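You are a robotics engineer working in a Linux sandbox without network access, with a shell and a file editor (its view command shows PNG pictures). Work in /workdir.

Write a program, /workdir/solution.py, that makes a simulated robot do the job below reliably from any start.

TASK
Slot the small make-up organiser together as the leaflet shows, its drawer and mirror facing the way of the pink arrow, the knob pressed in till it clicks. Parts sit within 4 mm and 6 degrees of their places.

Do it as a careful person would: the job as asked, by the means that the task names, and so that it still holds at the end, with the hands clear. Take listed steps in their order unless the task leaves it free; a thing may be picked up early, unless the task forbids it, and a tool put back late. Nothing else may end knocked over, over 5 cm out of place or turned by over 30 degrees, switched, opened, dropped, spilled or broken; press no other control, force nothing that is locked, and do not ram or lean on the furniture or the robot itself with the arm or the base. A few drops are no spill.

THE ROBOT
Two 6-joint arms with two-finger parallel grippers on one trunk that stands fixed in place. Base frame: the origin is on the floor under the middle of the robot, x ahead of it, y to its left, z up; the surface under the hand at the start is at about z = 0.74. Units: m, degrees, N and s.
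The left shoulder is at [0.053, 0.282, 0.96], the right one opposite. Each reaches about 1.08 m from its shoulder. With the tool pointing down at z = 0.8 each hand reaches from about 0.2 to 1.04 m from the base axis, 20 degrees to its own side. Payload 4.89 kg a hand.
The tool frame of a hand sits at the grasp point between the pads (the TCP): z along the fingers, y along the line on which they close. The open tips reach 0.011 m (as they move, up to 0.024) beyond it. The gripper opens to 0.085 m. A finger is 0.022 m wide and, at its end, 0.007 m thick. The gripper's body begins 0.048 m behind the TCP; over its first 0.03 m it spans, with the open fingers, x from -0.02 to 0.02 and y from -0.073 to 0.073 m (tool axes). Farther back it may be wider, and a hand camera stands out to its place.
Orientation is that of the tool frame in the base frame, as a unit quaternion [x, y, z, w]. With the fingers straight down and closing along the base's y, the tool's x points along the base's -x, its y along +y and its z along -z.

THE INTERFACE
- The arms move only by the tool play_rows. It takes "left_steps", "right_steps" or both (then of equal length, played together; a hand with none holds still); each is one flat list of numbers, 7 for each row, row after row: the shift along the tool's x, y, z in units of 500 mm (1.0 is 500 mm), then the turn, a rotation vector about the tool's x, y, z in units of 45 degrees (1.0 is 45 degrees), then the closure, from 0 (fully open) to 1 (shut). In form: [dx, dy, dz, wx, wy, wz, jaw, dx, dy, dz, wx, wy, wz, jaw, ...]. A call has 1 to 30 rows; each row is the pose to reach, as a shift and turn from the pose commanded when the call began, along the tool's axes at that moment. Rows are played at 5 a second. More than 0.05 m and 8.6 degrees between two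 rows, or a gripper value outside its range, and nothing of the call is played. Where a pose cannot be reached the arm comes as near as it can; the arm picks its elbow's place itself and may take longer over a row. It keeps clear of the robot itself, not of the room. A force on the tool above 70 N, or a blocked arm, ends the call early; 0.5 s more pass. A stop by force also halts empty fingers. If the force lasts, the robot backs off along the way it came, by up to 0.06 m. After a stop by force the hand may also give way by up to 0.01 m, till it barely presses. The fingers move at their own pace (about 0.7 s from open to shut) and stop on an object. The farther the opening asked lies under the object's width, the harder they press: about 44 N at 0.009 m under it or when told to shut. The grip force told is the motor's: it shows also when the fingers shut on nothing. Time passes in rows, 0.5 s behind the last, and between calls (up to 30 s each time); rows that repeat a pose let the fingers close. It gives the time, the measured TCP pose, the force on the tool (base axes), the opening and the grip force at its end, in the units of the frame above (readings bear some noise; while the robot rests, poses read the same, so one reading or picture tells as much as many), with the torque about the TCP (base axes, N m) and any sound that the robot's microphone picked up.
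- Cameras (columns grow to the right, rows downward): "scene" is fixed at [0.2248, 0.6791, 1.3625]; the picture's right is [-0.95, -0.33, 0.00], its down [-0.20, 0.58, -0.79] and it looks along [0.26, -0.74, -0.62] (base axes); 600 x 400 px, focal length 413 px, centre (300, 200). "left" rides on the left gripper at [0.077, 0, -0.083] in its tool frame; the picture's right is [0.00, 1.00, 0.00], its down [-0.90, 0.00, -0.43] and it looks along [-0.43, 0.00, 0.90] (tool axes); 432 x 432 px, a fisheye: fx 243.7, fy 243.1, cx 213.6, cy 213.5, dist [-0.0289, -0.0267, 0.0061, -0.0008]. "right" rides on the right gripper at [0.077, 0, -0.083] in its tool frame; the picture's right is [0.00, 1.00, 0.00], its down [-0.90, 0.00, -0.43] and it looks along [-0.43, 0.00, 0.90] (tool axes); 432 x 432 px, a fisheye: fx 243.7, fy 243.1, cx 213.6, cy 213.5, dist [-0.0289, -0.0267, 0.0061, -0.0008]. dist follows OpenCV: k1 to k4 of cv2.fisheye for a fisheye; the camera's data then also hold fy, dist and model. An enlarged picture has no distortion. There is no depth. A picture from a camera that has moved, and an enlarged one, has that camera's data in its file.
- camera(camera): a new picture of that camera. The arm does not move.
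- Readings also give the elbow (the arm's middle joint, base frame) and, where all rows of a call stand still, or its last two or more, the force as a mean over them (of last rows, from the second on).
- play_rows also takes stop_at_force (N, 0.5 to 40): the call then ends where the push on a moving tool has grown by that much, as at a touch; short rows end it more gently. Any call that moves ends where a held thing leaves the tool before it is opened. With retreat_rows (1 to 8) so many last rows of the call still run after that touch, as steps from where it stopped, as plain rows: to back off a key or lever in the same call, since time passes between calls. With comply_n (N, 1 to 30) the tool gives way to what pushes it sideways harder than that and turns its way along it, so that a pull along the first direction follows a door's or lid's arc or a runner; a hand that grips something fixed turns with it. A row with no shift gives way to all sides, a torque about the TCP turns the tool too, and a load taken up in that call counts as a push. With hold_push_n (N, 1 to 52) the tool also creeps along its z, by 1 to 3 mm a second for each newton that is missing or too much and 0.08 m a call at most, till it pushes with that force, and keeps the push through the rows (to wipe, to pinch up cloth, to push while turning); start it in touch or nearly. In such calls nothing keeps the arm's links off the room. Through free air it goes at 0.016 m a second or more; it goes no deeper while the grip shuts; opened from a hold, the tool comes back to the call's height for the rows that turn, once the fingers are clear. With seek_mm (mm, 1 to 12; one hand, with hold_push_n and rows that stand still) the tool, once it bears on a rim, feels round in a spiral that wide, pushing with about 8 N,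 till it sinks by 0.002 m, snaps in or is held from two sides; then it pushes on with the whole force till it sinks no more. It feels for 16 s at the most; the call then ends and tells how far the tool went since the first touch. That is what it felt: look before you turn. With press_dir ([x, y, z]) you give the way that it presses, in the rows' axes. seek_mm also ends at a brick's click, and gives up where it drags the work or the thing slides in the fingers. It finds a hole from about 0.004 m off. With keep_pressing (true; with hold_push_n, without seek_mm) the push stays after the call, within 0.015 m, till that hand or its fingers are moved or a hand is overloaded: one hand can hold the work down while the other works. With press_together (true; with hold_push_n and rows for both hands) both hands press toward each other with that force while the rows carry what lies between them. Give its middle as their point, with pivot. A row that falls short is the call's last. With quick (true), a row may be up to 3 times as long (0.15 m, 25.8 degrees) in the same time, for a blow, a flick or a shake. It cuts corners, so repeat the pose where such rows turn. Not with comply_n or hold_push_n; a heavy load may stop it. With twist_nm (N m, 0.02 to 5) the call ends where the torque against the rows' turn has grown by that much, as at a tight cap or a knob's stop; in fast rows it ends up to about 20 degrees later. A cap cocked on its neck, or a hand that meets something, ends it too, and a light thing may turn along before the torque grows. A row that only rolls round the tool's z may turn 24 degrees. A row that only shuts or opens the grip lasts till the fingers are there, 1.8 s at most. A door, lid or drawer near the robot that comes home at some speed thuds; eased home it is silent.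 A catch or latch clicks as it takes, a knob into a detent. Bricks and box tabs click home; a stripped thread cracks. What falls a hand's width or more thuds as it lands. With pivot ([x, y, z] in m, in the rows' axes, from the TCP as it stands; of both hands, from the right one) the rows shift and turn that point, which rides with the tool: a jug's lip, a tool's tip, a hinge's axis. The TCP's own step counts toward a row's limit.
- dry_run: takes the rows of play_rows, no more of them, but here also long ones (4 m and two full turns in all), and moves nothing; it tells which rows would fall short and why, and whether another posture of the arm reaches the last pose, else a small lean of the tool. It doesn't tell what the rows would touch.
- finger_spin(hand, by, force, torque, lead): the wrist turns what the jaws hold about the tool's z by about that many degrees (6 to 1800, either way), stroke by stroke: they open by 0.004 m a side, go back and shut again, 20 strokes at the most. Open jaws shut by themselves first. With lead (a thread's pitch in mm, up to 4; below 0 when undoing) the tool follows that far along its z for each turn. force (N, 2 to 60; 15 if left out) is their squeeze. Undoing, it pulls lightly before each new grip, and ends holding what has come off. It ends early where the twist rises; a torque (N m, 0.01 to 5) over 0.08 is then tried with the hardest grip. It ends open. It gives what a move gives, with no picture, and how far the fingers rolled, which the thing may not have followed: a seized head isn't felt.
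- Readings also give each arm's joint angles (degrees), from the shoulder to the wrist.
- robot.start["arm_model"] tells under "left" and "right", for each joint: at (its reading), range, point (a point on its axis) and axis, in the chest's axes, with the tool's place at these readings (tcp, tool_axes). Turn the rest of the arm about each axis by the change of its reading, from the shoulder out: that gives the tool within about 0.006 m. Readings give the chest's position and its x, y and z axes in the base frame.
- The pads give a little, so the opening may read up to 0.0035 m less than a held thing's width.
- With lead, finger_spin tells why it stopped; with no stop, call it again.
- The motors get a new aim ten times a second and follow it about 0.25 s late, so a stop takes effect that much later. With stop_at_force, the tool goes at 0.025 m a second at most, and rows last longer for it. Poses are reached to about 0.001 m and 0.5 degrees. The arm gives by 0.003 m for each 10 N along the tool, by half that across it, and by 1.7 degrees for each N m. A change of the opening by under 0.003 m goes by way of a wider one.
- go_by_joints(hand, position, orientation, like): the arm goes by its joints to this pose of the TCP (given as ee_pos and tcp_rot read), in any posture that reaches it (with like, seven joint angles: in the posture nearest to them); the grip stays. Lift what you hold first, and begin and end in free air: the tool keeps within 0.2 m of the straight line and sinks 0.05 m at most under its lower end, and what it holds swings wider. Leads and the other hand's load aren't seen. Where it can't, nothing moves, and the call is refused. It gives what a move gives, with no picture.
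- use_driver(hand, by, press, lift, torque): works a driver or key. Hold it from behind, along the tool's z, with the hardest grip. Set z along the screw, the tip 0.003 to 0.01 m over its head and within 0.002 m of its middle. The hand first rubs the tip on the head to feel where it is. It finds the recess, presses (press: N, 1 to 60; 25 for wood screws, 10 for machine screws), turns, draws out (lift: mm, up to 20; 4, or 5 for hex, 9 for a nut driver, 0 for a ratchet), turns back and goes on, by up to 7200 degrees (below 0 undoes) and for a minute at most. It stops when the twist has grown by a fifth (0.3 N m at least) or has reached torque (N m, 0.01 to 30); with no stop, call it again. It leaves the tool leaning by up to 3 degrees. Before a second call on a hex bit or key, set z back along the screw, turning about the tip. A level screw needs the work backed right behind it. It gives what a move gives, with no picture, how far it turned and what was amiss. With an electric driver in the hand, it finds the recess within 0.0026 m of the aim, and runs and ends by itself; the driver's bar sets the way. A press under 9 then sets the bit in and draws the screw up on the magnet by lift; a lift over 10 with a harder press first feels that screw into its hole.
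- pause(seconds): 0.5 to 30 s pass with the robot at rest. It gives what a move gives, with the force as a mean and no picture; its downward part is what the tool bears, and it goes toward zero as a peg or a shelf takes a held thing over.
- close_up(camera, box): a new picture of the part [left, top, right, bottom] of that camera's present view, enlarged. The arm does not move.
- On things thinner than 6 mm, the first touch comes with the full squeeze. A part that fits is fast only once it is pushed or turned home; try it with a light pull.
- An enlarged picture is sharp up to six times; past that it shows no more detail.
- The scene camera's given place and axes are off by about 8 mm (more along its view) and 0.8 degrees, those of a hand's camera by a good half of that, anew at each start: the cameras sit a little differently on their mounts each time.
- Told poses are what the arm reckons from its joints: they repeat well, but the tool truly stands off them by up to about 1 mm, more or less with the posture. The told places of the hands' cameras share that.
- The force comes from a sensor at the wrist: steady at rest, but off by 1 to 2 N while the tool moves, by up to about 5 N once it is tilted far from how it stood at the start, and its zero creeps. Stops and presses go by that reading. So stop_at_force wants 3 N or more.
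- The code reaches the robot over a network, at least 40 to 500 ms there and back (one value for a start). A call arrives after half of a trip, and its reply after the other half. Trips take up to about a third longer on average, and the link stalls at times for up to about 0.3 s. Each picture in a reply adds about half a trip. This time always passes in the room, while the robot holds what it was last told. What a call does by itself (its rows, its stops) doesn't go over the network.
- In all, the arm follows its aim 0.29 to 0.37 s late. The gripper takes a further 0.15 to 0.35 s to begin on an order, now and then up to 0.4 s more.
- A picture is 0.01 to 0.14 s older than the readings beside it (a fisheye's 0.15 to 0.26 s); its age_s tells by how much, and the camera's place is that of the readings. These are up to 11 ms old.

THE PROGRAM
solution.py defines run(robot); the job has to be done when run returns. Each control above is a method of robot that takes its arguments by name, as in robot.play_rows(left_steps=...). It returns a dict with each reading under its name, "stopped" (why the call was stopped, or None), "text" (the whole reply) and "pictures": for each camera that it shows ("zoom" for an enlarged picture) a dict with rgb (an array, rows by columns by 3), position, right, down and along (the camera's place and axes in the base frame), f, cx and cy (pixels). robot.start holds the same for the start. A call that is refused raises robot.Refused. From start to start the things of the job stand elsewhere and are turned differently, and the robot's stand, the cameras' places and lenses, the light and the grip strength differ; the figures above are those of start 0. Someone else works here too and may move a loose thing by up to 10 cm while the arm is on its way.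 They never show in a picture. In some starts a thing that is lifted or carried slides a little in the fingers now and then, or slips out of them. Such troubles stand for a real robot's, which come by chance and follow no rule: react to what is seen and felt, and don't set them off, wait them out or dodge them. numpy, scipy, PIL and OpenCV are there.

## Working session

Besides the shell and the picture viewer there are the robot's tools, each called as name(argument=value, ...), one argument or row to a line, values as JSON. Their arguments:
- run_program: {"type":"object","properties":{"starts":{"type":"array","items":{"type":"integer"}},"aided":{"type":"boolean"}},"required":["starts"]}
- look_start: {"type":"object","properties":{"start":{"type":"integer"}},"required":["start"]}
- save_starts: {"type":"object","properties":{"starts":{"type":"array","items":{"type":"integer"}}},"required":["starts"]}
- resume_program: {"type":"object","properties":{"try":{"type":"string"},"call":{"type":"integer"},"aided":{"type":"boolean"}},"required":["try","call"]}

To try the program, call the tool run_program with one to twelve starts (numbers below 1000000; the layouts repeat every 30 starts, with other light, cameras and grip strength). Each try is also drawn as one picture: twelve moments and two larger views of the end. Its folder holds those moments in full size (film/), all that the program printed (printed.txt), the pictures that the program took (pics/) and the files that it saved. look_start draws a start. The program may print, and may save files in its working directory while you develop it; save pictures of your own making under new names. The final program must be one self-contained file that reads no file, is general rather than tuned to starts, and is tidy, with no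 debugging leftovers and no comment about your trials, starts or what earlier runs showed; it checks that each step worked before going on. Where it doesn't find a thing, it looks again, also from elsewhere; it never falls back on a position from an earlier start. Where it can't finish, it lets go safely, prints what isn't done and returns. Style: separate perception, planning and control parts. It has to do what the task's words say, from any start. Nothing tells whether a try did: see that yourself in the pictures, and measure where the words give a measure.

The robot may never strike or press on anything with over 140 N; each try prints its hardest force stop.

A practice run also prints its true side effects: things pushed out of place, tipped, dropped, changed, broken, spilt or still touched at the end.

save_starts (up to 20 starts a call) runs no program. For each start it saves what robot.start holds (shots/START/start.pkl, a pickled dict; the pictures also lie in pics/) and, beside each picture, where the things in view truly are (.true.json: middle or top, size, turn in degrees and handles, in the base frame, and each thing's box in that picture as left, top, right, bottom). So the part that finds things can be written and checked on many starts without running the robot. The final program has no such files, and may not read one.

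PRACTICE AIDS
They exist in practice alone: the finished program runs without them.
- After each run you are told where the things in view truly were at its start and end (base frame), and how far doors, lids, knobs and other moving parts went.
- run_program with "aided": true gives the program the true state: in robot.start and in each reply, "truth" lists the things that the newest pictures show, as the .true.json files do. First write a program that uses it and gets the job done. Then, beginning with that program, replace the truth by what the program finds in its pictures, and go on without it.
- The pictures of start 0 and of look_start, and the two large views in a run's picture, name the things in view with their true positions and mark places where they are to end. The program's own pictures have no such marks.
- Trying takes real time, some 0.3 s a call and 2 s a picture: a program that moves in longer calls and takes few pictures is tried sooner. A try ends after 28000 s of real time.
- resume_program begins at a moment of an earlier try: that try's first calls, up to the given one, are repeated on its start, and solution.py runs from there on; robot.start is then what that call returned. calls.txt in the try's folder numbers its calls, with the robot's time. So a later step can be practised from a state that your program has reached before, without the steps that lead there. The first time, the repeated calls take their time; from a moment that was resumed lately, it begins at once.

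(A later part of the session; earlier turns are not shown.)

```bash
cd /workdir && cat src/20_vision.py src/25_search.py
```

```text
# =============================================================================
# Perception: fitting shapes to the edges in pictures
# =============================================================================

CAMERA_CASE = 0.045
FAINTEST_EDGE = 0.012


def slack(x=0.0, y=0.0, z=0.0, about_x=0.0, about_y=0.0, about_z=0.0):
    """How far a node may be off, in mm and degrees along its own axes."""
    return np.array([x * MM, y * MM, z * MM, about_x, about_y, about_z])


def camera_pose(picture):
    axes = np.c_[picture["right"], picture["down"], picture["along"]]
    return pose(picture["position"], Rotation.from_matrix(axes).as_matrix())


def project(lens, points):
    """Pixels of points given in the camera's frame."""
    flat = points[..., :2]
    if lens.get("model") == "fisheye":
        radius = np.linalg.norm(flat, axis=-1, keepdims=True) + 1e-12
        angle = np.arctan2(radius, points[..., 2:])
        flat = flat / radius * angle * np.polyval([*lens["dist"][::-1], 1], np.minimum(angle, 1.3) ** 2)
    else:
        flat = flat / np.maximum(points[..., 2:], 1e-3)
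    return flat * (lens["f"], lens.get("fy", lens["f"])) + (lens["cx"] - 0.5, lens["cy"] - 0.5)


def sample(image, pixels, interpolation=cv2.INTER_LINEAR):
    """Image values at an array of pixels with at least two leading axes."""
    grid = pixels.reshape(len(pixels), -1, 2).astype(np.float32)
    values = cv2.remap(image, grid, None, interpolation, borderMode=cv2.BORDER_REPLICATE)
    return values.reshape(pixels.shape[:-1] + image.shape[2:])


class View:
    """A picture together with the node of the camera that took it."""

    def __init__(self, picture, camera):
        self.lens, self.camera = picture, camera
        self.image = cv2.GaussianBlur(picture["rgb"].astype(np.float32), (0, 0), 0.8)

    def pixels(self, points):
        return project(self.lens, apply(inverse(self.camera.world), points))

    def contains(self, pixels, border=4):
        return ((pixels > border) & (pixels < np.array(self.image.shape[1::-1]) - 1 - border)).all(-1)

    def unhidden(self, points, screens):
        """Which points lie in the picture with none of the screens before them."""
        eye = self.camera.world[:3, 3]
        seen = self.contains(self.pixels(points))
        starts, ends = points + unit(eye - points) * 0.6 * MM, eye - unit(eye - points) * CAMERA_CASE
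        for screen in screens:
            back = inverse(screen.world)
            seen[seen] = ~screen.shape.blocks(apply(back, starts[seen]), apply(back, ends[seen]))
        return seen

    def visible_edges(self, item, screens):
        """Edge samples of an item, in its own frame, that this view shows."""
        frame = item.world
        points, directions = item.shape.contour(apply(inverse(frame), self.camera.world[:3, 3]))
        seen = self.unhidden(apply(frame, points), {item, *screens})
        return points[seen], directions[seen]

    def edge_normals(self, frame, points, directions):
        """Pixels of edge samples, and the directions across the edges there."""
        pixels = self.pixels(apply(frame, points))
        along = unit(self.pixels(apply(frame, points + directions * 0.1 * MM)) - pixels)
        return pixels, along[:, ::-1] * (1, -1)

    def edge_layers(self, radius):
        """For eight directions, how clear an edge across it lies within a radius of each pixel."""
        slopes = np.stack([cv2.Sobel(self.image, -1, *order, scale=1 / 8) for order in ((1, 0), (0, 1))], -1)
        level = np.linalg.norm(self.image, axis=2) + 30
        contrast = np.array([np.linalg.norm(slopes @ way.astype(np.float32), axis=2) / level
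                             for way in ellipse(0, 0, 1, 1, 16)[:8]])
        contrast = np.maximum(contrast - np.roll(contrast, 4, 0) - FAINTEST_EDGE / 2, 0)
        window = np.ones((2 * int(radius) + 1,) * 2, np.uint8)
        return np.array([cv2.dilate(layer / (layer + 0.03), window) for layer in contrast])

    def contrast_across(self, pixels, normals, offsets):
        """Relative change of colour per pixel, at offsets along the normals."""
        steps = np.r_[offsets[0] - 0.5, offsets, offsets[-1] + 0.5]
        line = pixels[:, None] + steps[:, None] * normals[:, None]
        along = (normals[:, ::-1] * (1, -1))[:, None]
        profile = sum(sample(self.image, line + k * along, cv2.INTER_CUBIC) for k in (-1.6, 0, 1.6)) / 3
        change = np.linalg.norm(profile[:, 2:] - profile[:, :-2], axis=2)
        return change / (np.linalg.norm(profile, axis=2).mean(1, keepdims=True) + 30)

    def nearest_edges(self, pixels, normals, reach):
        """Offset along each normal to the most likely edge, and its contrast."""
        offsets = np.arange(-np.ceil(reach) - 0.5, np.ceil(reach) + 0.6, 0.5)
        contrast = self.contrast_across(pixels, normals, offsets)
        before, here, after = contrast[:, :-2], contrast[:, 1:-1], contrast[:, 2:]
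        peaks = np.where((here >= before) & (here > after), here, 0)
        merit = peaks / (peaks + 0.06) * np.exp(-(offsets[1:-1] / reach) ** 2)
        best = np.arange(len(pixels)), merit.argmax(1)
        fraction = 0.5 * (after[best] - before[best]) / (2 * here[best] - before[best] - after[best] + 1e-9)
        return offsets[1:-1][best[1]] + 0.5 * np.clip(fraction, -1, 1), peaks[best]


class Fit:
    """Moves the free nodes until the items' edges lie on those in the views.

    free maps nodes to their slack; screens are the nodes that may hide edges;
    reaches are the search distances (mm) of the successive rounds.
    """

    def __init__(self, views, items, free, screens=(), reaches=(3, 2, 1.2, 0.8)):
        self.views, self.items, self.screens = views, items, [*items, *screens]
        self.nodes = list(free)
        self.scale = np.concatenate([free[node] for node in self.nodes])
        self.origins = [node.local for node in self.nodes]
        self.state = np.zeros(len(self.scale))
        self.information = np.eye(len(self.scale))
        for reach in reaches:
            self.matches = [match for view in views for item in items
                            for match in self._match(view, item, reach * MM)]
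            for _ in range(4):
                self._improve()

    def _match(self, view, item, reach):
        points, directions = view.visible_edges(item, self.screens)
        if len(points):
            pixels, normals = view.edge_normals(item.world, points, directions)
            distance = np.linalg.norm(apply(item.world, points) - view.camera.world[:3, 3], axis=1)
            reach = np.clip(reach * view.lens["f"] / np.median(distance), 2, 40)
            offsets, contrast = view.nearest_edges(pixels, normals, reach)
            trust = np.where(contrast > FAINTEST_EDGE, contrast / (contrast + 0.03), 0)
            yield view, item, points, pixels + offsets[:, None] * normals, normals, trust, reach

    def _improve(self):
        self.information, pull = np.eye(len(self.scale)), -self.state
        for view, item, points, targets, normals, trust, reach in self.matches:
            placed = apply(item.world, points)
            pixels = view.pixels(placed)
            misses = ((targets - pixels) * normals).sum(1)
            slope = np.stack([((view.pixels(placed + axis * 1e-5) - pixels) * normals).sum(1) / 1e-5
                              for axis in (X, Y, Z)], 1)
            columns = []
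            for node in self.nodes:
                frame = node.world
                sign = int(item.rides_on(node)) - int(view.camera.rides_on(node))
                lever = np.radians(np.cross(placed - frame[:3, 3], slope))
                columns += [sign * slope @ frame[:3, :3], sign * lever @ frame[:3, :3]]
            jacobian = np.hstack(columns) * self.scale
            weights = 0.5 * trust / (1 + (misses / max(0.7, 0.25 * reach)) ** 2)
            self.information = self.information + jacobian.T @ (jacobian * weights[:, None])
            pull = pull + jacobian.T @ (weights * misses)
        self.state = self.state + np.linalg.solve(self.information, pull)
        for node, origin, twist in zip(self.nodes, self.origins, (self.state * self.scale).reshape(-1, 6)):
            node.local = origin @ motion(twist)

    def agreement(self, item=None, view=None, strict=False):
        """Share of the visible edge samples that have an edge of the picture on them."""
        hits = []
        for its_view, its_item, points, targets, normals, trust, reach in self.matches:
            if item in (None, its_item) and view in (None, its_view):
                misses = ((targets - its_view.pixels(apply(its_item.world, points))) * normals).sum(1)
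                hits += list((np.abs(misses) < max(1.0, 0.5 * reach)) * (trust if strict else trust > 0))
        return float(np.sum(hits)) / max(len(hits), 12)

    def undo(self):
        for node, origin in zip(self.nodes, self.origins):
            node.local = origin


def sweep(view, items, node, room, screens, step=1.5 * MM):
    """Try a grid of poses within a node's slack, and keep the one that puts most edges on edges."""
    frame = node.world
    samples = [(inverse(frame) @ item.world, *view.visible_edges(item, [*items, *screens])) for item in items]
    points = np.vstack([apply(local, its_points) for local, its_points, _ in samples])
    directions = np.vstack([its_directions @ local[:3, :3].T for local, _, its_directions in samples])
    if len(points) < 12:
        return
    chosen = np.linspace(0, len(points) - 1, min(len(points), 240)).astype(int)
    points, (_, normals) = points[chosen], view.edge_normals(frame, points[chosen], directions[chosen])
    bins = np.round(np.arctan2(normals[:, 1], normals[:, 0]) / np.pi * 8).astype(int) % 8
    to_camera = inverse(view.camera.world) @ frame
    layers = view.edge_layers(0.6 * step * view.lens["f"] / np.linalg.norm(apply(to_camera, points.mean(0))))

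    steps = np.repeat([step, np.degrees(step / np.linalg.norm(points, axis=1).mean())], 3)
    twists = np.array(list(itertools.product(*[np.arange(-(r // s), r // s + 1) * s for r, s in zip(room, steps)])))
    scores = []
    for chunk in np.array_split(twists, len(twists) // 2000 + 1):
        axes = to_camera[:3, :3] @ Rotation.from_rotvec(chunk[:, 3:], degrees=True).as_matrix()
        pixels = project(view.lens, points @ axes.transpose(0, 2, 1) + apply(to_camera, chunk[:, None, :3]))
        cells = np.clip(pixels + 0.5, 0, len(view.image) - 1).astype(int)
        scores.append(layers[bins, cells[..., 1], cells[..., 0]].mean(1))
    remoteness = np.linalg.norm(twists / np.maximum(room, 1e-9), axis=1)
    node.local = node.local @ motion(twists[np.argmax(np.concatenate(scores) - 0.02 * remoteness)])


# =============================================================================
# Perception: searching pictures for things by their colours
# =============================================================================

HUES = {"wood": (30, 16, 0.35), "gold": (44, 16, 0.35), "pink": (345, 22, 0.18), "lilac": (275, 28, 0.18)}
CELL = 3 * MM


def ramp(values, low, high):
    return np.clip((values - low) / (high - low), 0, 1)


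def table_grid(low, high, height=TABLE_Z):
    xs, ys = np.meshgrid(np.arange(low[0], high[0], CELL), np.arange(low[1], high[1], CELL), indexing="ij")
    return np.dstack([xs, ys, np.full_like(xs, height)])


def table_colour(view):
    """The colour of the bare table, which is the commonest one near the robot."""
    pixels = view.pixels(table_grid((0.28, -0.25), (0.58, 0.3)))
    colours = sample(view.image, pixels)[view.contains(pixels)]
    colour = np.percentile(colours, 40, axis=0)
    for _ in range(3):
        distance = np.linalg.norm(colours - colour, axis=1)
        colour = colours[distance <= np.percentile(distance, 25)].mean(0)
    return colour


def colour_maps(image, grey):
    """For each colour's name, how well each pixel shows it (0 to 1)."""
    hue, saturation, value = cv2.split(cv2.cvtColor((image / grey).astype(np.float32), cv2.COLOR_RGB2HSV))
    maps = {"white": ramp(value, 1.2, 1.9) * ramp(saturation, 0.25, 0.15)}
    for name, (middle, spread, least) in HUES.items():
        off = np.abs((hue - middle + 180) % 360 - 180)
        maps[name] = (ramp(off, 1.3 * spread, 0.7 * spread) * ramp(saturation, 0.7 * least, 1.3 * least)
                      * ramp(value, 0.2, 0.35))
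    return maps


def stencil(points, labels, eye, origin):
    """Paint labelled points as an eye sees them against the table, in cells about an origin."""
    flat = eye[:2] + (points[:, :2] - eye[:2]) * (eye[2] - TABLE_Z) / (eye[2] - points[:, 2:])
    cells = np.round((flat - origin) / CELL).astype(int)
    corner = cells.min(0) - 4
    picture = np.zeros(cells.max(0) - corner + 5, np.uint8)
    order = np.argsort(points[:, 2])
    picture[tuple((cells - corner)[order].T)] = labels[order]
    closed = cv2.morphologyEx(picture, cv2.MORPH_CLOSE, np.ones((3, 3), np.uint8))
    return np.where(picture > 0, picture, closed), corner


def silhouette(view, items, border=0):
    """The pixels that the items' outlines enclose."""
    mask = np.zeros(view.image.shape[:2], np.uint8)
    for item in items:
        pixels = view.pixels(item.points())
        cv2.fillConvexPoly(mask, cv2.convexHull(np.clip(pixels, -2000, 2000).round().astype(np.int32)), 1)
    return cv2.dilate(mask, np.ones((2 * border + 1,) * 2, np.uint8)) > 0


class ColourSearch:
    """Slides and turns a group of items over the table till their colours match a view's."""

    def __init__(self, view, grey, root, items, known):
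        self.view = view
        self.colours = sorted({item.colour for item in items})
        maps, unexplained = colour_maps(view.image, grey), ~silhouette(view, known, 1)
        self.maps = [(maps[colour] * unexplained).astype(np.float32) for colour in self.colours]
        clouds = [apply(inverse(root.world) @ item.world, item.shape.filling(CELL)) for item in items]
        self.points = np.vstack(clouds)
        self.labels = np.repeat([self.colours.index(item.colour) + 1 for item in items], list(map(len, clouds)))

    def _sweep(self, guess, angles, low, high):
        grid = table_grid(np.subtract(low, 0.24), np.add(high, 0.24))
        pixels = self.view.pixels(grid)
        plans = [sample(layer, pixels) * self.view.contains(pixels) for layer in self.maps]
        middle = guess[:3, 3]
        for angle in angles:
            turned = pose(middle) @ turn(Z, angle) @ pose(-middle) @ guess
            picture, corner = stencil(apply(turned, self.points), self.labels,
                                      self.view.camera.world[:3, 3], middle[:2])
            if np.greater(picture.shape, grid.shape[:2]).any():
                continue
            rim = (cv2.dilate(picture, np.ones((9, 9), np.uint8)) > 0) & (picture == 0)
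            areas = np.bincount(picture.ravel(), minlength=len(plans) + 1)[1:] + 1
            scores = 0
            for label, (plan, area) in enumerate(zip(plans, areas), 1):
                weights = ((picture == label) / area - rim / rim.sum()).astype(np.float32)
                scores += cv2.matchTemplate(plan, weights, cv2.TM_CCORR) * np.sqrt(area) / np.sqrt(areas).sum()
            spots = grid[:scores.shape[0], :scores.shape[1], :2] - corner * CELL
            scores[((spots < low) | (spots > high)).any(2)] = -1
            for _ in range(3):
                cell = np.unravel_index(scores.argmax(), scores.shape)
                yield float(scores[cell]), shift(*(spots[cell] - middle[:2])) @ turned
                cv2.circle(scores, (int(cell[1]), int(cell[0])), 8, -1, -1)

    @staticmethod
    def _distinct(places, count):
        kept = []
        for score, place in sorted(places, key=lambda entry: -entry[0]):
            if len(kept) < count and all(np.greater(gap(place, other), (0.02, 20)).any() for _, other in kept):
                kept.append((score, place))
        return kept

    def places(self, guess, low, high):
        """The likeliest poses between two corners of the table, with their scores."""
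        rough = self._distinct(self._sweep(guess, range(0, 360, 10), low, high), 8)
        return self._distinct([found for _, place in rough for found in
                               self._sweep(place, range(-9, 10, 3), place[:2, 3] - 0.05, place[:2, 3] + 0.05)], 4)
```

```bash
cd /workdir && cat src/26_knob.py src/28_calibrate.py src/30_plan.py src/40_control.py
```

```text
def axis_frame(position, axis):
    """A frame whose z is the given axis and whose y is level."""
    level = unit(np.cross(Z, axis + 1e-6 * X))
    return pose(position, np.c_[np.cross(level, axis), level, axis])


def gold_mask(view, grey, near):
    """The patch of gold that lies nearest to a point, with its highlights filled in."""
    gold = cv2.morphologyEx((colour_maps(view.image, grey)["gold"] > 0.4).astype(np.uint8),
                            cv2.MORPH_OPEN, np.ones((3, 3), np.uint8))
    scale = MM * view.lens["f"] / np.linalg.norm(near - view.camera.world[:3, 3])
    patches = [patch for patch in cv2.findContours(gold, cv2.RETR_EXTERNAL, cv2.CHAIN_APPROX_NONE)[0]
               if 100 < cv2.contourArea(patch) / scale ** 2 < 450]
    patches.sort(key=lambda patch: np.linalg.norm(patch.mean((0, 1)) - view.pixels(near)))
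    return cv2.fillPoly(np.zeros_like(gold), patches[:1], 1) > 0


def fit_knob(views, grey, knob, screens):
    """Find the knob's place and attitude in close views, and tell how well they fit."""
    masks = [gold_mask(view, grey, knob.world[:3, 3]) for view in views]
    sightings = [(view, np.argwhere(mask).mean(0)[::-1]) for view, mask in zip(views, masks) if mask.any()]
    guess = knob.world[:3, 3]
    middle = least_squares(lambda point: np.concatenate([view.pixels(point) - pixel for view, pixel in sightings]
                                                        + [(point - guess) * (10, 10, 100)]), guess).x
    axes = [Z, -Z] + [apply(turn(Z, bearing) @ turn(Y, tilt), Z) for tilt in (80, 135) for bearing in range(0, 360, 30)]
    trials = []
    for axis in axes:
        knob.local = axis_frame(middle + 2 * MM * axis, axis)
        fit = Fit(views, [knob], {knob: slack(2, 2, 2, 15, 15)}, screens, (3, 2, 1.2, 0.8))
        trials.append((fit.agreement(strict=True), knob.local))
    trials.sort(key=lambda trial: -trial[0])
    print("knob", len(sightings), [(round(a, 2), p[:3, 2].round(1).tolist()) for a, p in trials[:1] + [t for t in trials if t[1][:3, 2] @ trials[0][1][:3, 2] < 0.9][:2]], fmt(trials[0][1]))  #D
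    agreement, knob.local = trials[0]
    return agreement


def solve_mount(mount, floor, sightings):
    """A camera's pose on its hand and the floor's pose, from (tool pose, floor as seen by the camera) pairs."""
    units = slack(1, 1, 1, 1, 1, 1)

    def unpack(state):
        return mount @ motion(state[:6] * units), floor @ motion(np.r_[state[6:9], 0, 0, state[9]] * units)

    def misses(state):
        camera, board = unpack(state)
        return np.concatenate([twist_between(board, tool @ camera @ seen) / slack(0.3, 0.3, 0.3, 0.1, 0.1, 0.05)
                               for tool, seen in sightings] + [[state[8] / 0.7, state[5] / 0.5]])

    solution = least_squares(misses, np.zeros(10))
    print("mount", solution.x.round(2), np.abs(solution.fun).max().round(2))  #D
    return (*unpack(solution.x), np.abs(solution.fun).max())


# =============================================================================
# Planning: tool poses, viewpoints, grasps and routes
# =============================================================================

SHOULDER = np.array([0.053, 0.282])
ROLL_LIMIT = 160
ROW_SHIFT, ROW_TURN = 0.045, 8.3


def tool_pose(position, yaw, tilt=(0.0, 0.0, 0.0)):
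    """The tool turned by yaw about the vertical, then tilted by a level rotation vector."""
    return motion(np.r_[position, tilt]) @ turn(Z, yaw) @ DOWN


def wrist_angles(tool, sign):
    """Tilt, yaw and wrist roll of a tool pose; the yaw runs on through all that the wrist can roll."""
    axis = np.cross(-Z, tool[:3, 2])
    tilt = unit(axis) * np.degrees(np.arctan2(np.linalg.norm(axis), -tool[2, 2]))
    away = tool[:2, 3] - SHOULDER * (1, sign)
    bearing = np.degrees(np.arctan2(away[1], away[0]))
    roll = wrapped(heading(motion(np.r_[0, 0, 0, -tilt]) @ tool @ DOWN) - bearing)
    return tilt, bearing + roll, roll


def row_poses(start, end, sign, step):
    """Evenly spaced tool poses from start to end, with a gentle last step."""
    (tilt, yaw, _), (last_tilt, last_yaw, _) = wrist_angles(start, sign), wrist_angles(end, sign)
    way = end[:3, 3] - start[:3, 3]
    swing = np.linalg.norm(last_tilt - tilt) + abs(last_yaw - yaw)
    count = int(np.ceil(max(np.linalg.norm(way) / step, swing / ROW_TURN, 1e-9)))
    shares = list(np.arange(1, count + 1) / count)
    if np.linalg.norm(way) / count > 0.01 or swing / count > 2:
        shares.insert(-1, 1 - 0.25 / count)
    return [tool_pose(start[:3, 3] + share * way, yaw + share * (last_yaw - yaw), tilt + share * (last_tilt - tilt))
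            for share in shares]


def viewpoint(mount, target, distance, yaw, lean=0.0, slant=15.0):
    """The tool pose from which the camera sees a target at some slant from the fingers' direction.

    lean tilts the tool so that the camera looks more nearly level.
    """
    frame = turn(Z, yaw) @ DOWN @ turn(Y, -lean)
    seen_at = mount[:3, 3] + distance * apply(turn(Y, -slant), Z)
    return pose(target - apply(frame, seen_at)) @ frame


class HeightMap:
    """The height of the things within a margin of each spot on the table."""

    CELL, CORNER = 0.01, np.array([-0.2, -1.0])

    def __init__(self, things, margin):
        self.heights = np.full((160, 200), TABLE_Z)
        for thing in things:
            points = thing.points()
            np.maximum.at(self.heights, self._cells(points), points[:, 2])
        size = 2 * int(round(margin / self.CELL)) + 1
        self.heights = cv2.dilate(self.heights, cv2.getStructuringElement(cv2.MORPH_ELLIPSE, (size, size)))

    def _cells(self, points):
        cells = ((points[..., :2] - self.CORNER) / self.CELL).astype(int)
        return tuple(np.moveaxis(np.clip(cells, 0, np.array(self.heights.shape) - 1), -1, 0))

    def at(self, points):
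        return self.heights[self._cells(points)]


def route(start, end, sign, outline, obstacles):
    """Waypoints up, across and down that keep an outline (tool frame) over the obstacles."""
    ground = HeightMap(obstacles, 0.03)
    height = max(start[2, 3], end[2, 3])
    for tool in row_poses(start, end, sign, 0.02):
        points = apply(tool, outline)
        height = max(height, tool[2, 3] + (ground.at(points) - points[:, 2]).max() + 0.015)
    return [shift(z=height - start[2, 3]) @ start, shift(z=height - end[2, 3]) @ end, end]


def clearance(tool, opening, obstacles):
    """The widest of a few margins (mm) by which the hand clears the points; below 0 if none."""
    local = apply(inverse(tool), obstacles)
    local = local[np.linalg.norm(local[:, :2], axis=1) < 0.13]
    for margin in (8, 4, 1):
        hand = gripper(round(opening, 3), margin)
        if (apply(tool, hand.filling(0.01))[:, 2].min() > TABLE_Z
                and not any(slab.contains(local).any() for slab in hand.slabs)):
            return margin
    return -1


# =============================================================================
# Control: one hand with its camera
# =============================================================================

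WIDEST = 0.085
MOST_ROWS = 30


class Trouble(Exception):
    """A step has not worked."""


class Hand:
    """Moves one arm, and keeps its commanded pose (aim) and its measured pose (tool)."""

    def __init__(self, robot, side, sign):
        self.robot, self.side, self.sign = robot, side, sign
        self.tool = Node(pose(), name=f"{side} hand")
        self._read(robot.start)
        self.aim, self.asked_opening = self.tool.local, WIDEST
        self.lens = robot.start["pictures"][side]
        self.mount = inverse(self.tool.local) @ camera_pose(self.lens)
        self.grey = None

    def _read(self, reply):
        axes = Rotation.from_quat(reply[f"{self.side}_tcp_rot"]).as_matrix()
        self.tool.local = pose(reply[f"{self.side}_ee_pos"], axes)
        self.opening = reply[f"{self.side}_opening"]
        self.force = np.array(reply[f"{self.side}_force"])
        self.tool.shape = gripper(round(min(self.opening, WIDEST), 3))
        self.reply = reply  #D

    def _rows(self, poses):
        closure = 1 - self.asked_opening / WIDEST
        rows = [np.r_[twist_between(self.aim, each) / np.repeat([0.5, 45], 3), closure] for each in poses]
        return {f"{self.side}_steps": np.concatenate(rows).tolist()}

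    def _poses(self, waypoints, step):
        return [each for start, end in zip([self.aim, *waypoints], waypoints)
                for each in row_poses(start, end, self.sign, step)]

    def move(self, *waypoints, step=ROW_SHIFT, opening=None, rest=1, **options):
        """Go through the waypoints; False if a touch that was asked for ended the move."""
        if opening is not None:
            self.asked_opening = min(opening, WIDEST)
        poses = self._poses(waypoints or [self.aim], step)
        poses += poses[-1:] * rest
        self.heard = ""
        for first in range(0, len(poses), MOST_ROWS):
            batch = poses[first:first + MOST_ROWS]
            lag = inverse(self.tool.local) @ self.aim
            reply = self.robot.play_rows(**self._rows(batch), **options)
            self._read(reply)
            self.heard += reply["text"]
            short = "out of reach" in reply["text"]
            if reply["stopped"] or short:
                self.aim = self.tool.local @ lag
            elif options or gap(self.aim, batch[-1])[0] < 2 * MM:
                self.aim = batch[-1]
            else:
                self.aim = batch[-1] @ motion(0.5 * twist_between(batch[-1], self.tool.local))
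            if short or (reply["stopped"] and "as was asked" not in reply["stopped"]):
                raise Trouble(f"the {self.side} arm did not get where it was sent")
            if reply["stopped"]:
                return False
        return True

    def grip(self, opening):
        self.move(opening=opening, rest=2)

    def picture(self):
        return View(self.robot.camera(camera=self.side)["pictures"][self.side], Node(self.tool.local @ self.mount))

    def close_up(self, points, border=6):
        """An enlarged picture of the part of the camera's view that holds the points."""
        camera = Node(self.tool.local @ self.mount)
        limit = len(self.lens["rgb"])
        pixels = np.clip(project(self.lens, apply(inverse(camera.world), points)), 0, limit)
        size = np.clip(np.ptp(pixels, axis=0).max() + 2 * border, limit / 7, 0.85 * limit)
        corner = np.clip((pixels.min(0) + pixels.max(0) - size) / 2, 0, limit - size)
        reply = self.robot.close_up(camera=self.side, box=np.r_[corner, corner + size].round(1).tolist())
        return View(reply["pictures"]["zoom"], camera)
```

```bash
cd /workdir && cat src/50_job.py build.py dev/wrap.py dev/e2.py dev/replay.py dev/lib.py
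```

```text
# =============================================================================
# The job: looking, handling and the order of the steps
# =============================================================================

WORK_AREA = (0.2, -0.42), (0.78, 0.45)
GOOD_FIT = 0.55


class Job:
    def __init__(self, robot):
        self.scene = Scene()
        self.left, self.right = self.hands = Hand(robot, "left", 1), Hand(robot, "right", -1)
        self.calibrated = False
        self.done = []

    def other(self, hand):
        return self.right if hand is self.left else self.left

    def nearest_hand(self, thing):
        return self.left if thing.world[1, 3] > self.scene.floor.world[1, 3] else self.right

    def screens(self):
        return self.scene.others() + [hand.tool for hand in self.hands]

    # ----- moving about

    def travel(self, hand, target, **options):
        load = [apply(inverse(hand.tool.world), thing.points(0.01)) for thing in self.scene.group(hand.tool)]
        outline = np.vstack([hand.tool.shape.filling(0.01), *load])
        hand.move(*route(hand.aim, target, hand.sign, outline, self.scene.others(hand.tool)), **options)

    def overlook(self, hand, spot):
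        target = tool_pose((*spot, 1.1), 0, 12 * Y)
        if gap(hand.aim, target)[0] > 0.01:
            self.travel(hand, target, opening=WIDEST)

    def stand_by(self, hand):
        """Take a hand to its post beside the work, from where it watches the floor."""
        post = viewpoint(hand.mount, apply(self.scene.floor.world, 0.05 * Z), 0.52, -125 * hand.sign, 27, 27)
        if gap(hand.aim, post)[0] > 0.03:
            self.travel(hand, post, opening=WIDEST)

    # ----- looking

    def corners(self, root):
        return np.vstack([thing.corners() for thing in self.scene.group(root)])

    def fit_on_table(self, view, root, room, reaches):
        """Slide and turn a group over the table till it fits a view, and tell how well it does."""
        stand, camera = Node(pose(root.world[:3, 3])), view.camera.local
        root.attach(stand)
        free = {stand: slack(room, room, 0, 0, 0, room / 2), view.camera: slack(0, 0, 4 * (not self.calibrated))}
        agreement = Fit([view], self.scene.group(root), free, self.screens(), reaches).agreement()
        root.attach(None)
        view.camera.local = camera
        return agreement

    def search(self, hand, root):
        """Look for a group in all that a hand's camera shows."""
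        view, items = hand.picture(), self.scene.group(root)
        hand.grey = table_colour(view) if hand.grey is None else hand.grey
        self.scene.unseen.update(items)
        guess = shift(*(view.camera.world[:2, 3] - root.world[:2, 3])) @ root.world
        finds = []
        for score, root.local in ColourSearch(view, hand.grey, root, items, self.scene.others()).places(guess, *WORK_AREA):
            finds.append((score + self.fit_on_table(view, root, 8, (8, 5, 3)), score, root.local))
        _, score, root.local = max(finds, key=lambda find: find[0])
        agreement = self.fit_on_table(hand.close_up(self.corners(root)), root, 6, (4, 3, 2, 1.2))
        print("search", root.name, round(score, 2), round(agreement, 2), fmt(root.world))  #D
        if score > 0.3 and agreement > GOOD_FIT:
            self.scene.unseen.difference_update(items)
        return root not in self.scene.unseen

    def find(self, root, first):
        """Search for a group from one place after another."""
        middle = self.scene.floor.world[:2, 3] if self.calibrated else np.array([0.46, 0.0])
        for ahead, aside in ((0.09, 0.2), (0.0, 0.16), (0.18, 0.25)):
            for hand in (first, self.other(first)):
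                self.overlook(hand, middle + (ahead, hand.sign * aside))
                if self.search(hand, root):
                    return
        raise Trouble(f"the {root.name} is nowhere to be seen")

    def track(self, hand, root):
        """Look again at a group on the table; False if it is no longer where it was."""
        before = root.local
        view = hand.close_up(self.corners(root))
        agreement = self.fit_on_table(view, root, 4, (4, 3, 2, 1.2))
        print("track", root.name, round(agreement, 2), tw(before, root.local)[[0, 1, 5]])  #D
        if agreement < GOOD_FIT:
            root.local = before
            self.find(root, hand)
            return None
        return view

    def calibrate(self, hand):
        """Find how the camera sits on the hand by viewing the floor with the wrist turned three ways."""
        floor = self.scene.floor
        self.stand_by(self.other(hand))
        sightings = []
        for yaw in (70, -10, -90):
            self.travel(hand, viewpoint(hand.mount, floor.world[:3, 3], 0.3, yaw * hand.sign))
            view = hand.close_up(floor.corners(), 14)
            Fit([view], [floor], {view.camera: slack(10, 10, 20, 0.1, 0.1, 0.5)}, [hand.tool], (15, 10, 6, 3))
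            fit = Fit([view], [floor], {view.camera: slack(10, 10, 20, 1, 1, 1)}, [hand.tool])
            if fit.agreement() < GOOD_FIT:
                return False
            sightings.append((hand.tool.world, inverse(view.camera.world) @ floor.world))
        mount, place, miss = solve_mount(hand.mount, floor.world, sightings)
        if miss < 8:
            hand.mount, floor.local = mount, place
        return miss < 8

    def survey(self):
        scene = self.scene
        for hand in sorted(self.hands, key=lambda hand: hand.sign * hand.aim[1, 3]):
            self.overlook(hand, (0.55, hand.sign * 0.2))
        self.find(scene.floor, self.right)
        for hand in (self.right, self.left):
            if not self.calibrate(hand):
                self.find(scene.floor, hand)
                if not self.calibrate(hand):
                    raise Trouble("the cameras could not be calibrated")
        self.calibrated = True
        wide, narrow, long = scene.racks
        for hand, roots in ((self.left, (wide, scene.cover)), (self.right, (narrow, long, scene.drawer, scene.holder))):
            for root in roots:
                self.find(root, hand)

    def spot_knob(self, hand):
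        """Put the knob where a hand's camera shows a lone speck of gold."""
        scene, knob, view = self.scene, self.scene.knob, hand.picture()
        scene.unseen.add(knob)
        known = np.vstack([thing.corners() for thing in scene.others()])[:, :2]
        search = ColourSearch(view, hand.grey, knob, [knob], [t for t in scene.others() if t.colour in ("wood", "gold")])
        guess = pose((*view.camera.world[:2, 3], TABLE_Z + 14 * MM))
        score, knob.local = search.places(guess, known.min(0) - 0.03, known.max(0))[0]
        print("spot", round(score, 2), fmt(knob.local))  #D
        return score

    def knob_views(self, hand):
        knob = self.scene.knob
        views = []
        for yaw in (50, -50):
            self.travel(hand, viewpoint(hand.mount, knob.world[:3, 3], 0.33, yaw - 90 * hand.sign, 0, 30), opening=WIDEST)
            views.append(hand.close_up(knob.corners(), 25))
        return views

    # ----- handling

    def pick(self, hand, part):
        scene = self.scene
        goal = scene.floor.world @ part.goal
        root = part.parent or part
        for _ in range(3):
            rolls = lambda grasp: max(abs(wrist_angles(frame @ grasp.tool, hand.sign)[2]) for frame in (part.world, goal))
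            grasp = min(part.grasps, key=rolls)
            self.travel(hand, shift(z=0.11) @ part.world @ grasp.tool, opening=WIDEST)
            view = self.track(hand, root)
            if view:
                break
        if root is not part:
            before = part.world  #D
            fit = Fit([view], [part], {part: slack(2, 0.5, 0, 1, 0, 0.5)}, self.screens())
            print("in rack", round(fit.agreement(), 2), tw(before, part.world))  #D
        tool = part.world @ grasp.tool
        hand.move(shift(z=0.045) @ tool, opening=grasp.opening, rest=3)
        if not hand.move(tool, step=0.005, stop_at_force=6):
            raise Trouble("the fingers met something")
        hand.grip(0)
        print("grip", hand.opening, hand.force, tw(tool, hand.tool.world))  #D
        if abs(hand.opening - grasp.width) > 3 * MM:
            raise Trouble("the fingers missed")
        part.parent, part.local = hand.tool, inverse(grasp.tool)
        hand.move(shift(z=0.04) @ hand.aim, step=0.01, rest=0)
        return grasp

    def measure(self, hand, part, room):
        scene, floor = self.scene, self.scene.floor
        goal = floor.world @ part.goal
        region = np.vstack([part.corners(), apply(goal, part.shape.corners)])
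        own = hand.close_up(np.vstack([apply(goal, box_corners((-0.07, -0.05, 0), (0.07, 0.05, 0))), part.corners()[::2]]))
        side = self.other(hand).close_up(np.vstack([region, floor.corners()]))
        floor.local = shift(*floor.world[:2, 3], TABLE_Z + FLOOR_THICKNESS) @ turn(Z, heading(floor.world))
        free = {floor: slack(3, 3, 0.5, 0.05, 0.05, 1), part: room, side.camera: slack(1.5, 1.5, 1.5, 0.2, 0.2, 0.2)}
        before = floor.world, part.local  #D
        items = list(dict.fromkeys(scene.group(floor) + scene.group(part)))
        fit = Fit([own, side], items, free, self.screens(), (4, 3, 2, 1.2, 0.8))
        print("measure", [round(fit.agreement(i, v), 2) for i in (floor, part) for v in (own, side)], "floor", tw(before[0], floor.world)[[0, 1, 2, 5]], "part", tw(before[1], part.local))  #D

    def insert(self, hand, part, grasp):
        floor = self.scene.floor
        room = slack(3, 0.4, 3, 0.15, 3, 0.15) if part is not self.scene.cover else slack(3, 2, 3, 1, 3, 3)
        tool = lambda height: shift(z=height) @ floor.world @ part.goal @ inverse(part.local)
        error = lambda: twist_between(floor.world @ part.goal, part.world)
        self.travel(hand, tool(part.entry + 0.012))
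        for attempt in range(4):
            self.measure(hand, part, room)
            hand.move(tool(part.entry + 0.003), step=0.005)
            above = error()  #D
            touched = not hand.move(tool(-0.003), step=0.003, stop_at_force=5)
            print("down", above * [1e3, 1e3, 1e3, 1, 1, 1], "->", error() * [1e3, 1e3, 1e3, 1, 1, 1], touched, hand.force)  #D
            if error()[2] < 2 * MM:
                break
            hand.move(tool(part.entry + 0.012), step=0.01)
        else:
            raise Trouble("it does not go in")
        hand.grip(grasp.opening - 6 * MM)
        part.parent, part.local = floor, part.goal
        hand.move(shift(z=0.09) @ hand.aim, step=0.02)
        self.measure(hand, part, slack(1, 1, 2, 1, 1, 0.5))
#!/usr/bin/env python3
"""build.py final | build.py dev MAIN.py [RUN CALL]"""
import sys,glob,re
src=''.join(open(f).read() for f in sorted(glob.glob('/workdir/src/*.py')))
if sys.argv[1]=='final':
    out=''.join(l for l in src.splitlines(True) if not l.rstrip().endswith('#D'))
else:
    res=None
    if len(sys.argv)>3: res=(int(sys.argv[4]),open(f'/workdir/runs/{sys.argv[3]}/state{sys.argv[4]}.pkl','rb').read())
    out=src+open('/workdir/dev/wrap.py').read()+f'RESUME={res!r}\n'+open(sys.argv[2]).read()
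compile(out,'solution.py','exec')
open('/workdir/solution.py','w').write(out);print(len(out.splitlines()),'lines')


# ---------------- development wrapper ----------------
import pickle as _pickle, os as _os, traceback as _tb, time as _time
np.set_printoptions(precision=2, suppress=True, linewidth=220)
def tw(a, b): return twist_between(a, b) * [1000, 1000, 1000, 1, 1, 1]
def fmt(p): return f"[{p[0,3]*1000:.1f} {p[1,3]*1000:.1f} {p[2,3]*1000:.1f} yaw {heading(p):.1f} tilt {np.degrees(np.arccos(np.clip(p[2,2],-1,1))):.1f}]"
import builtins as _b
def print(*a):
    with open('log.txt', 'a') as f: _b.print(REC.n, *a, file=f)
def _pack(r):
    r = dict(r)
    if r.get('pictures'): r['pictures'] = {k: {**p, 'rgb': int(p['rgb'].sum())} for k, p in r['pictures'].items()}
    return r
class _Rec:
    def __init__(s, robot):
        s._r = robot; s.start = robot.start; s.Refused = robot.Refused; s.n = 0; s.t = robot.start.get('t', 0)
        s._dump('start', {}, robot.start)
    def _dump(s, name, kw, r):
        if not getattr(s._r, 'replay', 0) == 1:
            with open('rec.pkl', 'ab') as f: _pickle.dump((name, kw, _pack(r)), f)
    def __getattr__(s, name):
        def call(**kw):
            s.n += 1
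            try: r = getattr(s._r, name)(**kw)
            except s.Refused as e:
                s._dump(name, kw, {'refused': str(e)}); print('  REFUSED', name, e); raise
            s._dump(name, kw, r); s.t = r.get('t', s.t)
            for l in r['text'].splitlines():
                if name != 'dry_run' and any(w in l for w in ('sound', 'heard', 'reach', 'left the', 'slid', 'slip', 'blocked')) or l.startswith('stopped') and 'as was asked' not in l: print(f'  ! t={s.t}', l[:300])
            return r
        return call
def _state(job):
    return dict(things={t.name: (t.local, t.parent and t.parent.name, t in job.scene.unseen) for t in job.scene.things},
                hands={h.side: (h.aim, h.mount, h.asked_opening, h.grey, {k: v for k, v in h.lens.items() if k != 'rgb'}) for h in job.hands}, done=[p.name for p in job.done])
def checkpoint(job, label=''):
    print(f'== checkpoint call {REC.n} t={REC.t} {label}')
    if not getattr(REC._r, 'replay', 0) == 1: _pickle.dump(_state(job), open(f'state{REC.n}.pkl', 'wb'))
def restore(robot):
    st = _pickle.loads(RESUME[1]); REC.n = RESUME[0]
    robot.start = dict(robot.start, pictures={k: dict(v[4], rgb=np.zeros((432, 432, 3), np.uint8)) for k, v in st['hands'].items()})
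    if 'left_ee_pos' not in robot.start: robot.start = dict(robot.pause(seconds=0.5), pictures=robot.start['pictures'])
    job = Job(robot); by = {t.name: t for t in job.scene.things + [h.tool for h in job.hands]}
    job.scene.unseen = set(); job.calibrated = True
    for n, (local, parent, unseen) in st['things'].items():
        by[n].local, by[n].parent = local, by.get(parent)
        if unseen: job.scene.unseen.add(by[n])
    for h in job.hands: h.aim, h.mount, h.asked_opening, h.grey, _ = st['hands'][h.side]
    job.done = [by[n] for n in st['done']]
    return job
def run(robot):
    global REC
    REC = _Rec(robot); t0 = _time.time()
    try: main(REC, restore(REC) if RESUME else Job(REC))
    except Exception: print(_tb.format_exc())
    print(f'== end call {REC.n} t={REC.t} real {_time.time()-t0:.0f} cpu {_time.process_time():.0f}')
def main(robot, job):
    job.survey(); sc=job.scene
    job.spot_knob(job.left);job.spot_knob(job.right);checkpoint(job,'survey')
    h=job.right
    for p,yaw,t in (((.24,-.21,.78),90,0),((.2,-.21,.78),90,0),((.5,0,.9),0,0)):
        r=robot.dry_run(**h._rows([tool_pose((p[0],p[1],1.0),yaw,t*Y),tool_pose(p,yaw,t*Y)]));print(r)
    h=job.nearest_hand(sc.knob);job.stand_by(job.other(h))
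    try:
        for k,v in enumerate(job.knob_views(h)): _pickle.dump((v.lens,v.camera.world,h.grey,sc.knob.world),open(f'knob{k}.pkl','wb'))
    except Trouble as e: print(e)
    for part in sc.parts:
        if part is sc.knob: continue
        h=job.nearest_hand(part);print('---',part.name,h.side)
        job.stand_by(job.other(h))
        job.insert(h,part,job.pick(h,part));job.done.append(part);checkpoint(job,part.name)
    job.stand_by(h)
"""replay.py RUN [cur] : re-run a recorded try offline; keeps all Fits in FITS (use exec from other scripts)"""
import pickle,sys,cv2,numpy as np,os
def records(run):
    f=open(f'/workdir/runs/{run}/rec.pkl','rb');out=[]
    while True:
        try: out.append(pickle.load(f))
        except Exception: return out
PICS={}
def index(run):
    import glob
    for f in glob.glob(f'/workdir/runs/{run}/pics/*.png'): PICS[int(cv2.imread(f).sum())]=f
def unpack(r):
    r=dict(r)
    if r.get('pictures'): r['pictures']={k:{**p,'rgb':cv2.imread(PICS[p['rgb']])[...,::-1].copy() if p['rgb'] in PICS else print('no pic') or np.zeros((432,432,3),np.uint8)} for k,p in r['pictures'].items()}
    return r
class Stop(BaseException): pass
class Replay:
    replay=1
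    class Refused(Exception): pass
    def __init__(s,run,upto): index(run);s.recs=records(run);s.start=unpack(s.recs[0][2]);s.i=0;s.upto=upto
    def __getattr__(s,name):
        def call(**kw):
            s.i+=1
            if s.i>=len(s.recs) or G['REC'].n>s.upto: raise Stop
            n,k,r=s.recs[s.i]
            if n!=name: print('DIVERGED at',G['REC'].n,n,name);raise Stop
            if 'refused' in r: raise s.Refused(r['refused'])
            return unpack(r)
        return call
G={};SHOTS=[]
def overlay(view,items,screens=(),s=1,gain=None):
    rgb=view.lens['rgb'];gain=gain or 220/max(60,np.percentile(rgb,98))
    im=np.clip(rgb[...,::-1]*gain,0,255).astype(np.uint8);im=cv2.resize(im,None,fx=s,fy=s,interpolation=cv2.INTER_CUBIC)
    for k,it in enumerate(items):
        p,d=view.visible_edges(it,[*items,*screens])
        for u in view.pixels(G['apply'](it.world,p)):
            cv2.circle(im,tuple(int(round(x)) for x in ((u+.5)*s-.5)*16),8,[(0,0,255),(0,255,0),(255,255,0)][k%3],-1,cv2.LINE_AA,4)
    return im
def mont(ims,cols,out='/workdir/pics/m.png'):
    ims=[cv2.resize(i,ims[0].shape[1::-1]) if i.shape!=ims[0].shape else i for i in ims]
    while len(ims)%cols: ims.append(ims[0]*0)
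    cv2.imwrite(out,np.vstack([np.hstack(ims[i:i+cols]) for i in range(0,len(ims),cols)]))
def replay(run,upto=1e9,cur=False,show=(),s=1,quiet=True):
    exec(open('/workdir/solution.py' if cur else f'/workdir/runs/{run}/solution.py').read(),G)
    G['print']=lambda *a,**k:print(G['REC'].n,*a,**k) if not quiet or G['REC'].n in show else None
    F=G['Fit'];init=F.__init__;shots={}
    def hook(self,*a,**k):
        init(self,*a,**k);n=G['REC'].n
        if n in show:
            shots[n]=[overlay(v,self.items,self.screens,s) for v in self.views]
            for im in shots[n]: cv2.putText(im,f'{run} {n}',(4,14),0,.45,(0,255,255))
    F.__init__=hook
    try: G['run'](Replay(run,upto))
    except Stop: pass
    return [im for n in shots for im in shots[n]]
if __name__=='__main__':
    a=[x for x in sys.argv[1:] if ':' in x];ims=[];s=2 if 'big' in sys.argv else 1
    for x in a:
        run,show=x.split(':');show=[int(k) for k in show.split(',')]
        ims+=replay(run,max(show),'cur' in sys.argv,show,s,'loud' not in sys.argv)
    if ims: mont(ims,min(len(ims),4//s))
import glob,pickle,sys,time,json
exec(''.join(open(f).read() for f in sorted(glob.glob('/workdir/src/*.py'))))
np.set_printoptions(precision=2,suppress=True,linewidth=200)
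def load(n): return pickle.load(open(f'/workdir/runs/{n}.pkl','rb'))
def tw(a,b): return twist_between(a,b)*[1000,1000,1000,1,1,1]
def overlay(view,items,screens=(),s=1,gain=1.4):
    im=np.clip(view.lens['rgb'][...,::-1]*gain,0,255).astype(np.uint8);im=cv2.resize(im,None,fx=s,fy=s,interpolation=cv2.INTER_CUBIC)
    for k,it in enumerate(items):
        p,d=view.visible_edges(it,[*items,*screens])
        for u in view.pixels(apply(it.world,p)):
            cv2.circle(im,tuple(int(round(x)) for x in ((u+.5)*s-.5)*16),10,[(0,0,255),(0,255,0),(255,255,0)][k%3],-1,cv2.LINE_AA,4)
    return im
def mont(ims,cols,out='/workdir/pics/m.png'):
    ims=[cv2.resize(i,ims[0].shape[1::-1]) if i.shape!=ims[0].shape else i for i in ims]
    while len(ims)%cols: ims.append(ims[0]*0)
    cv2.imwrite(out,np.vstack([np.hstack(ims[i:i+cols]) for i in range(0,len(ims),cols)]))
```

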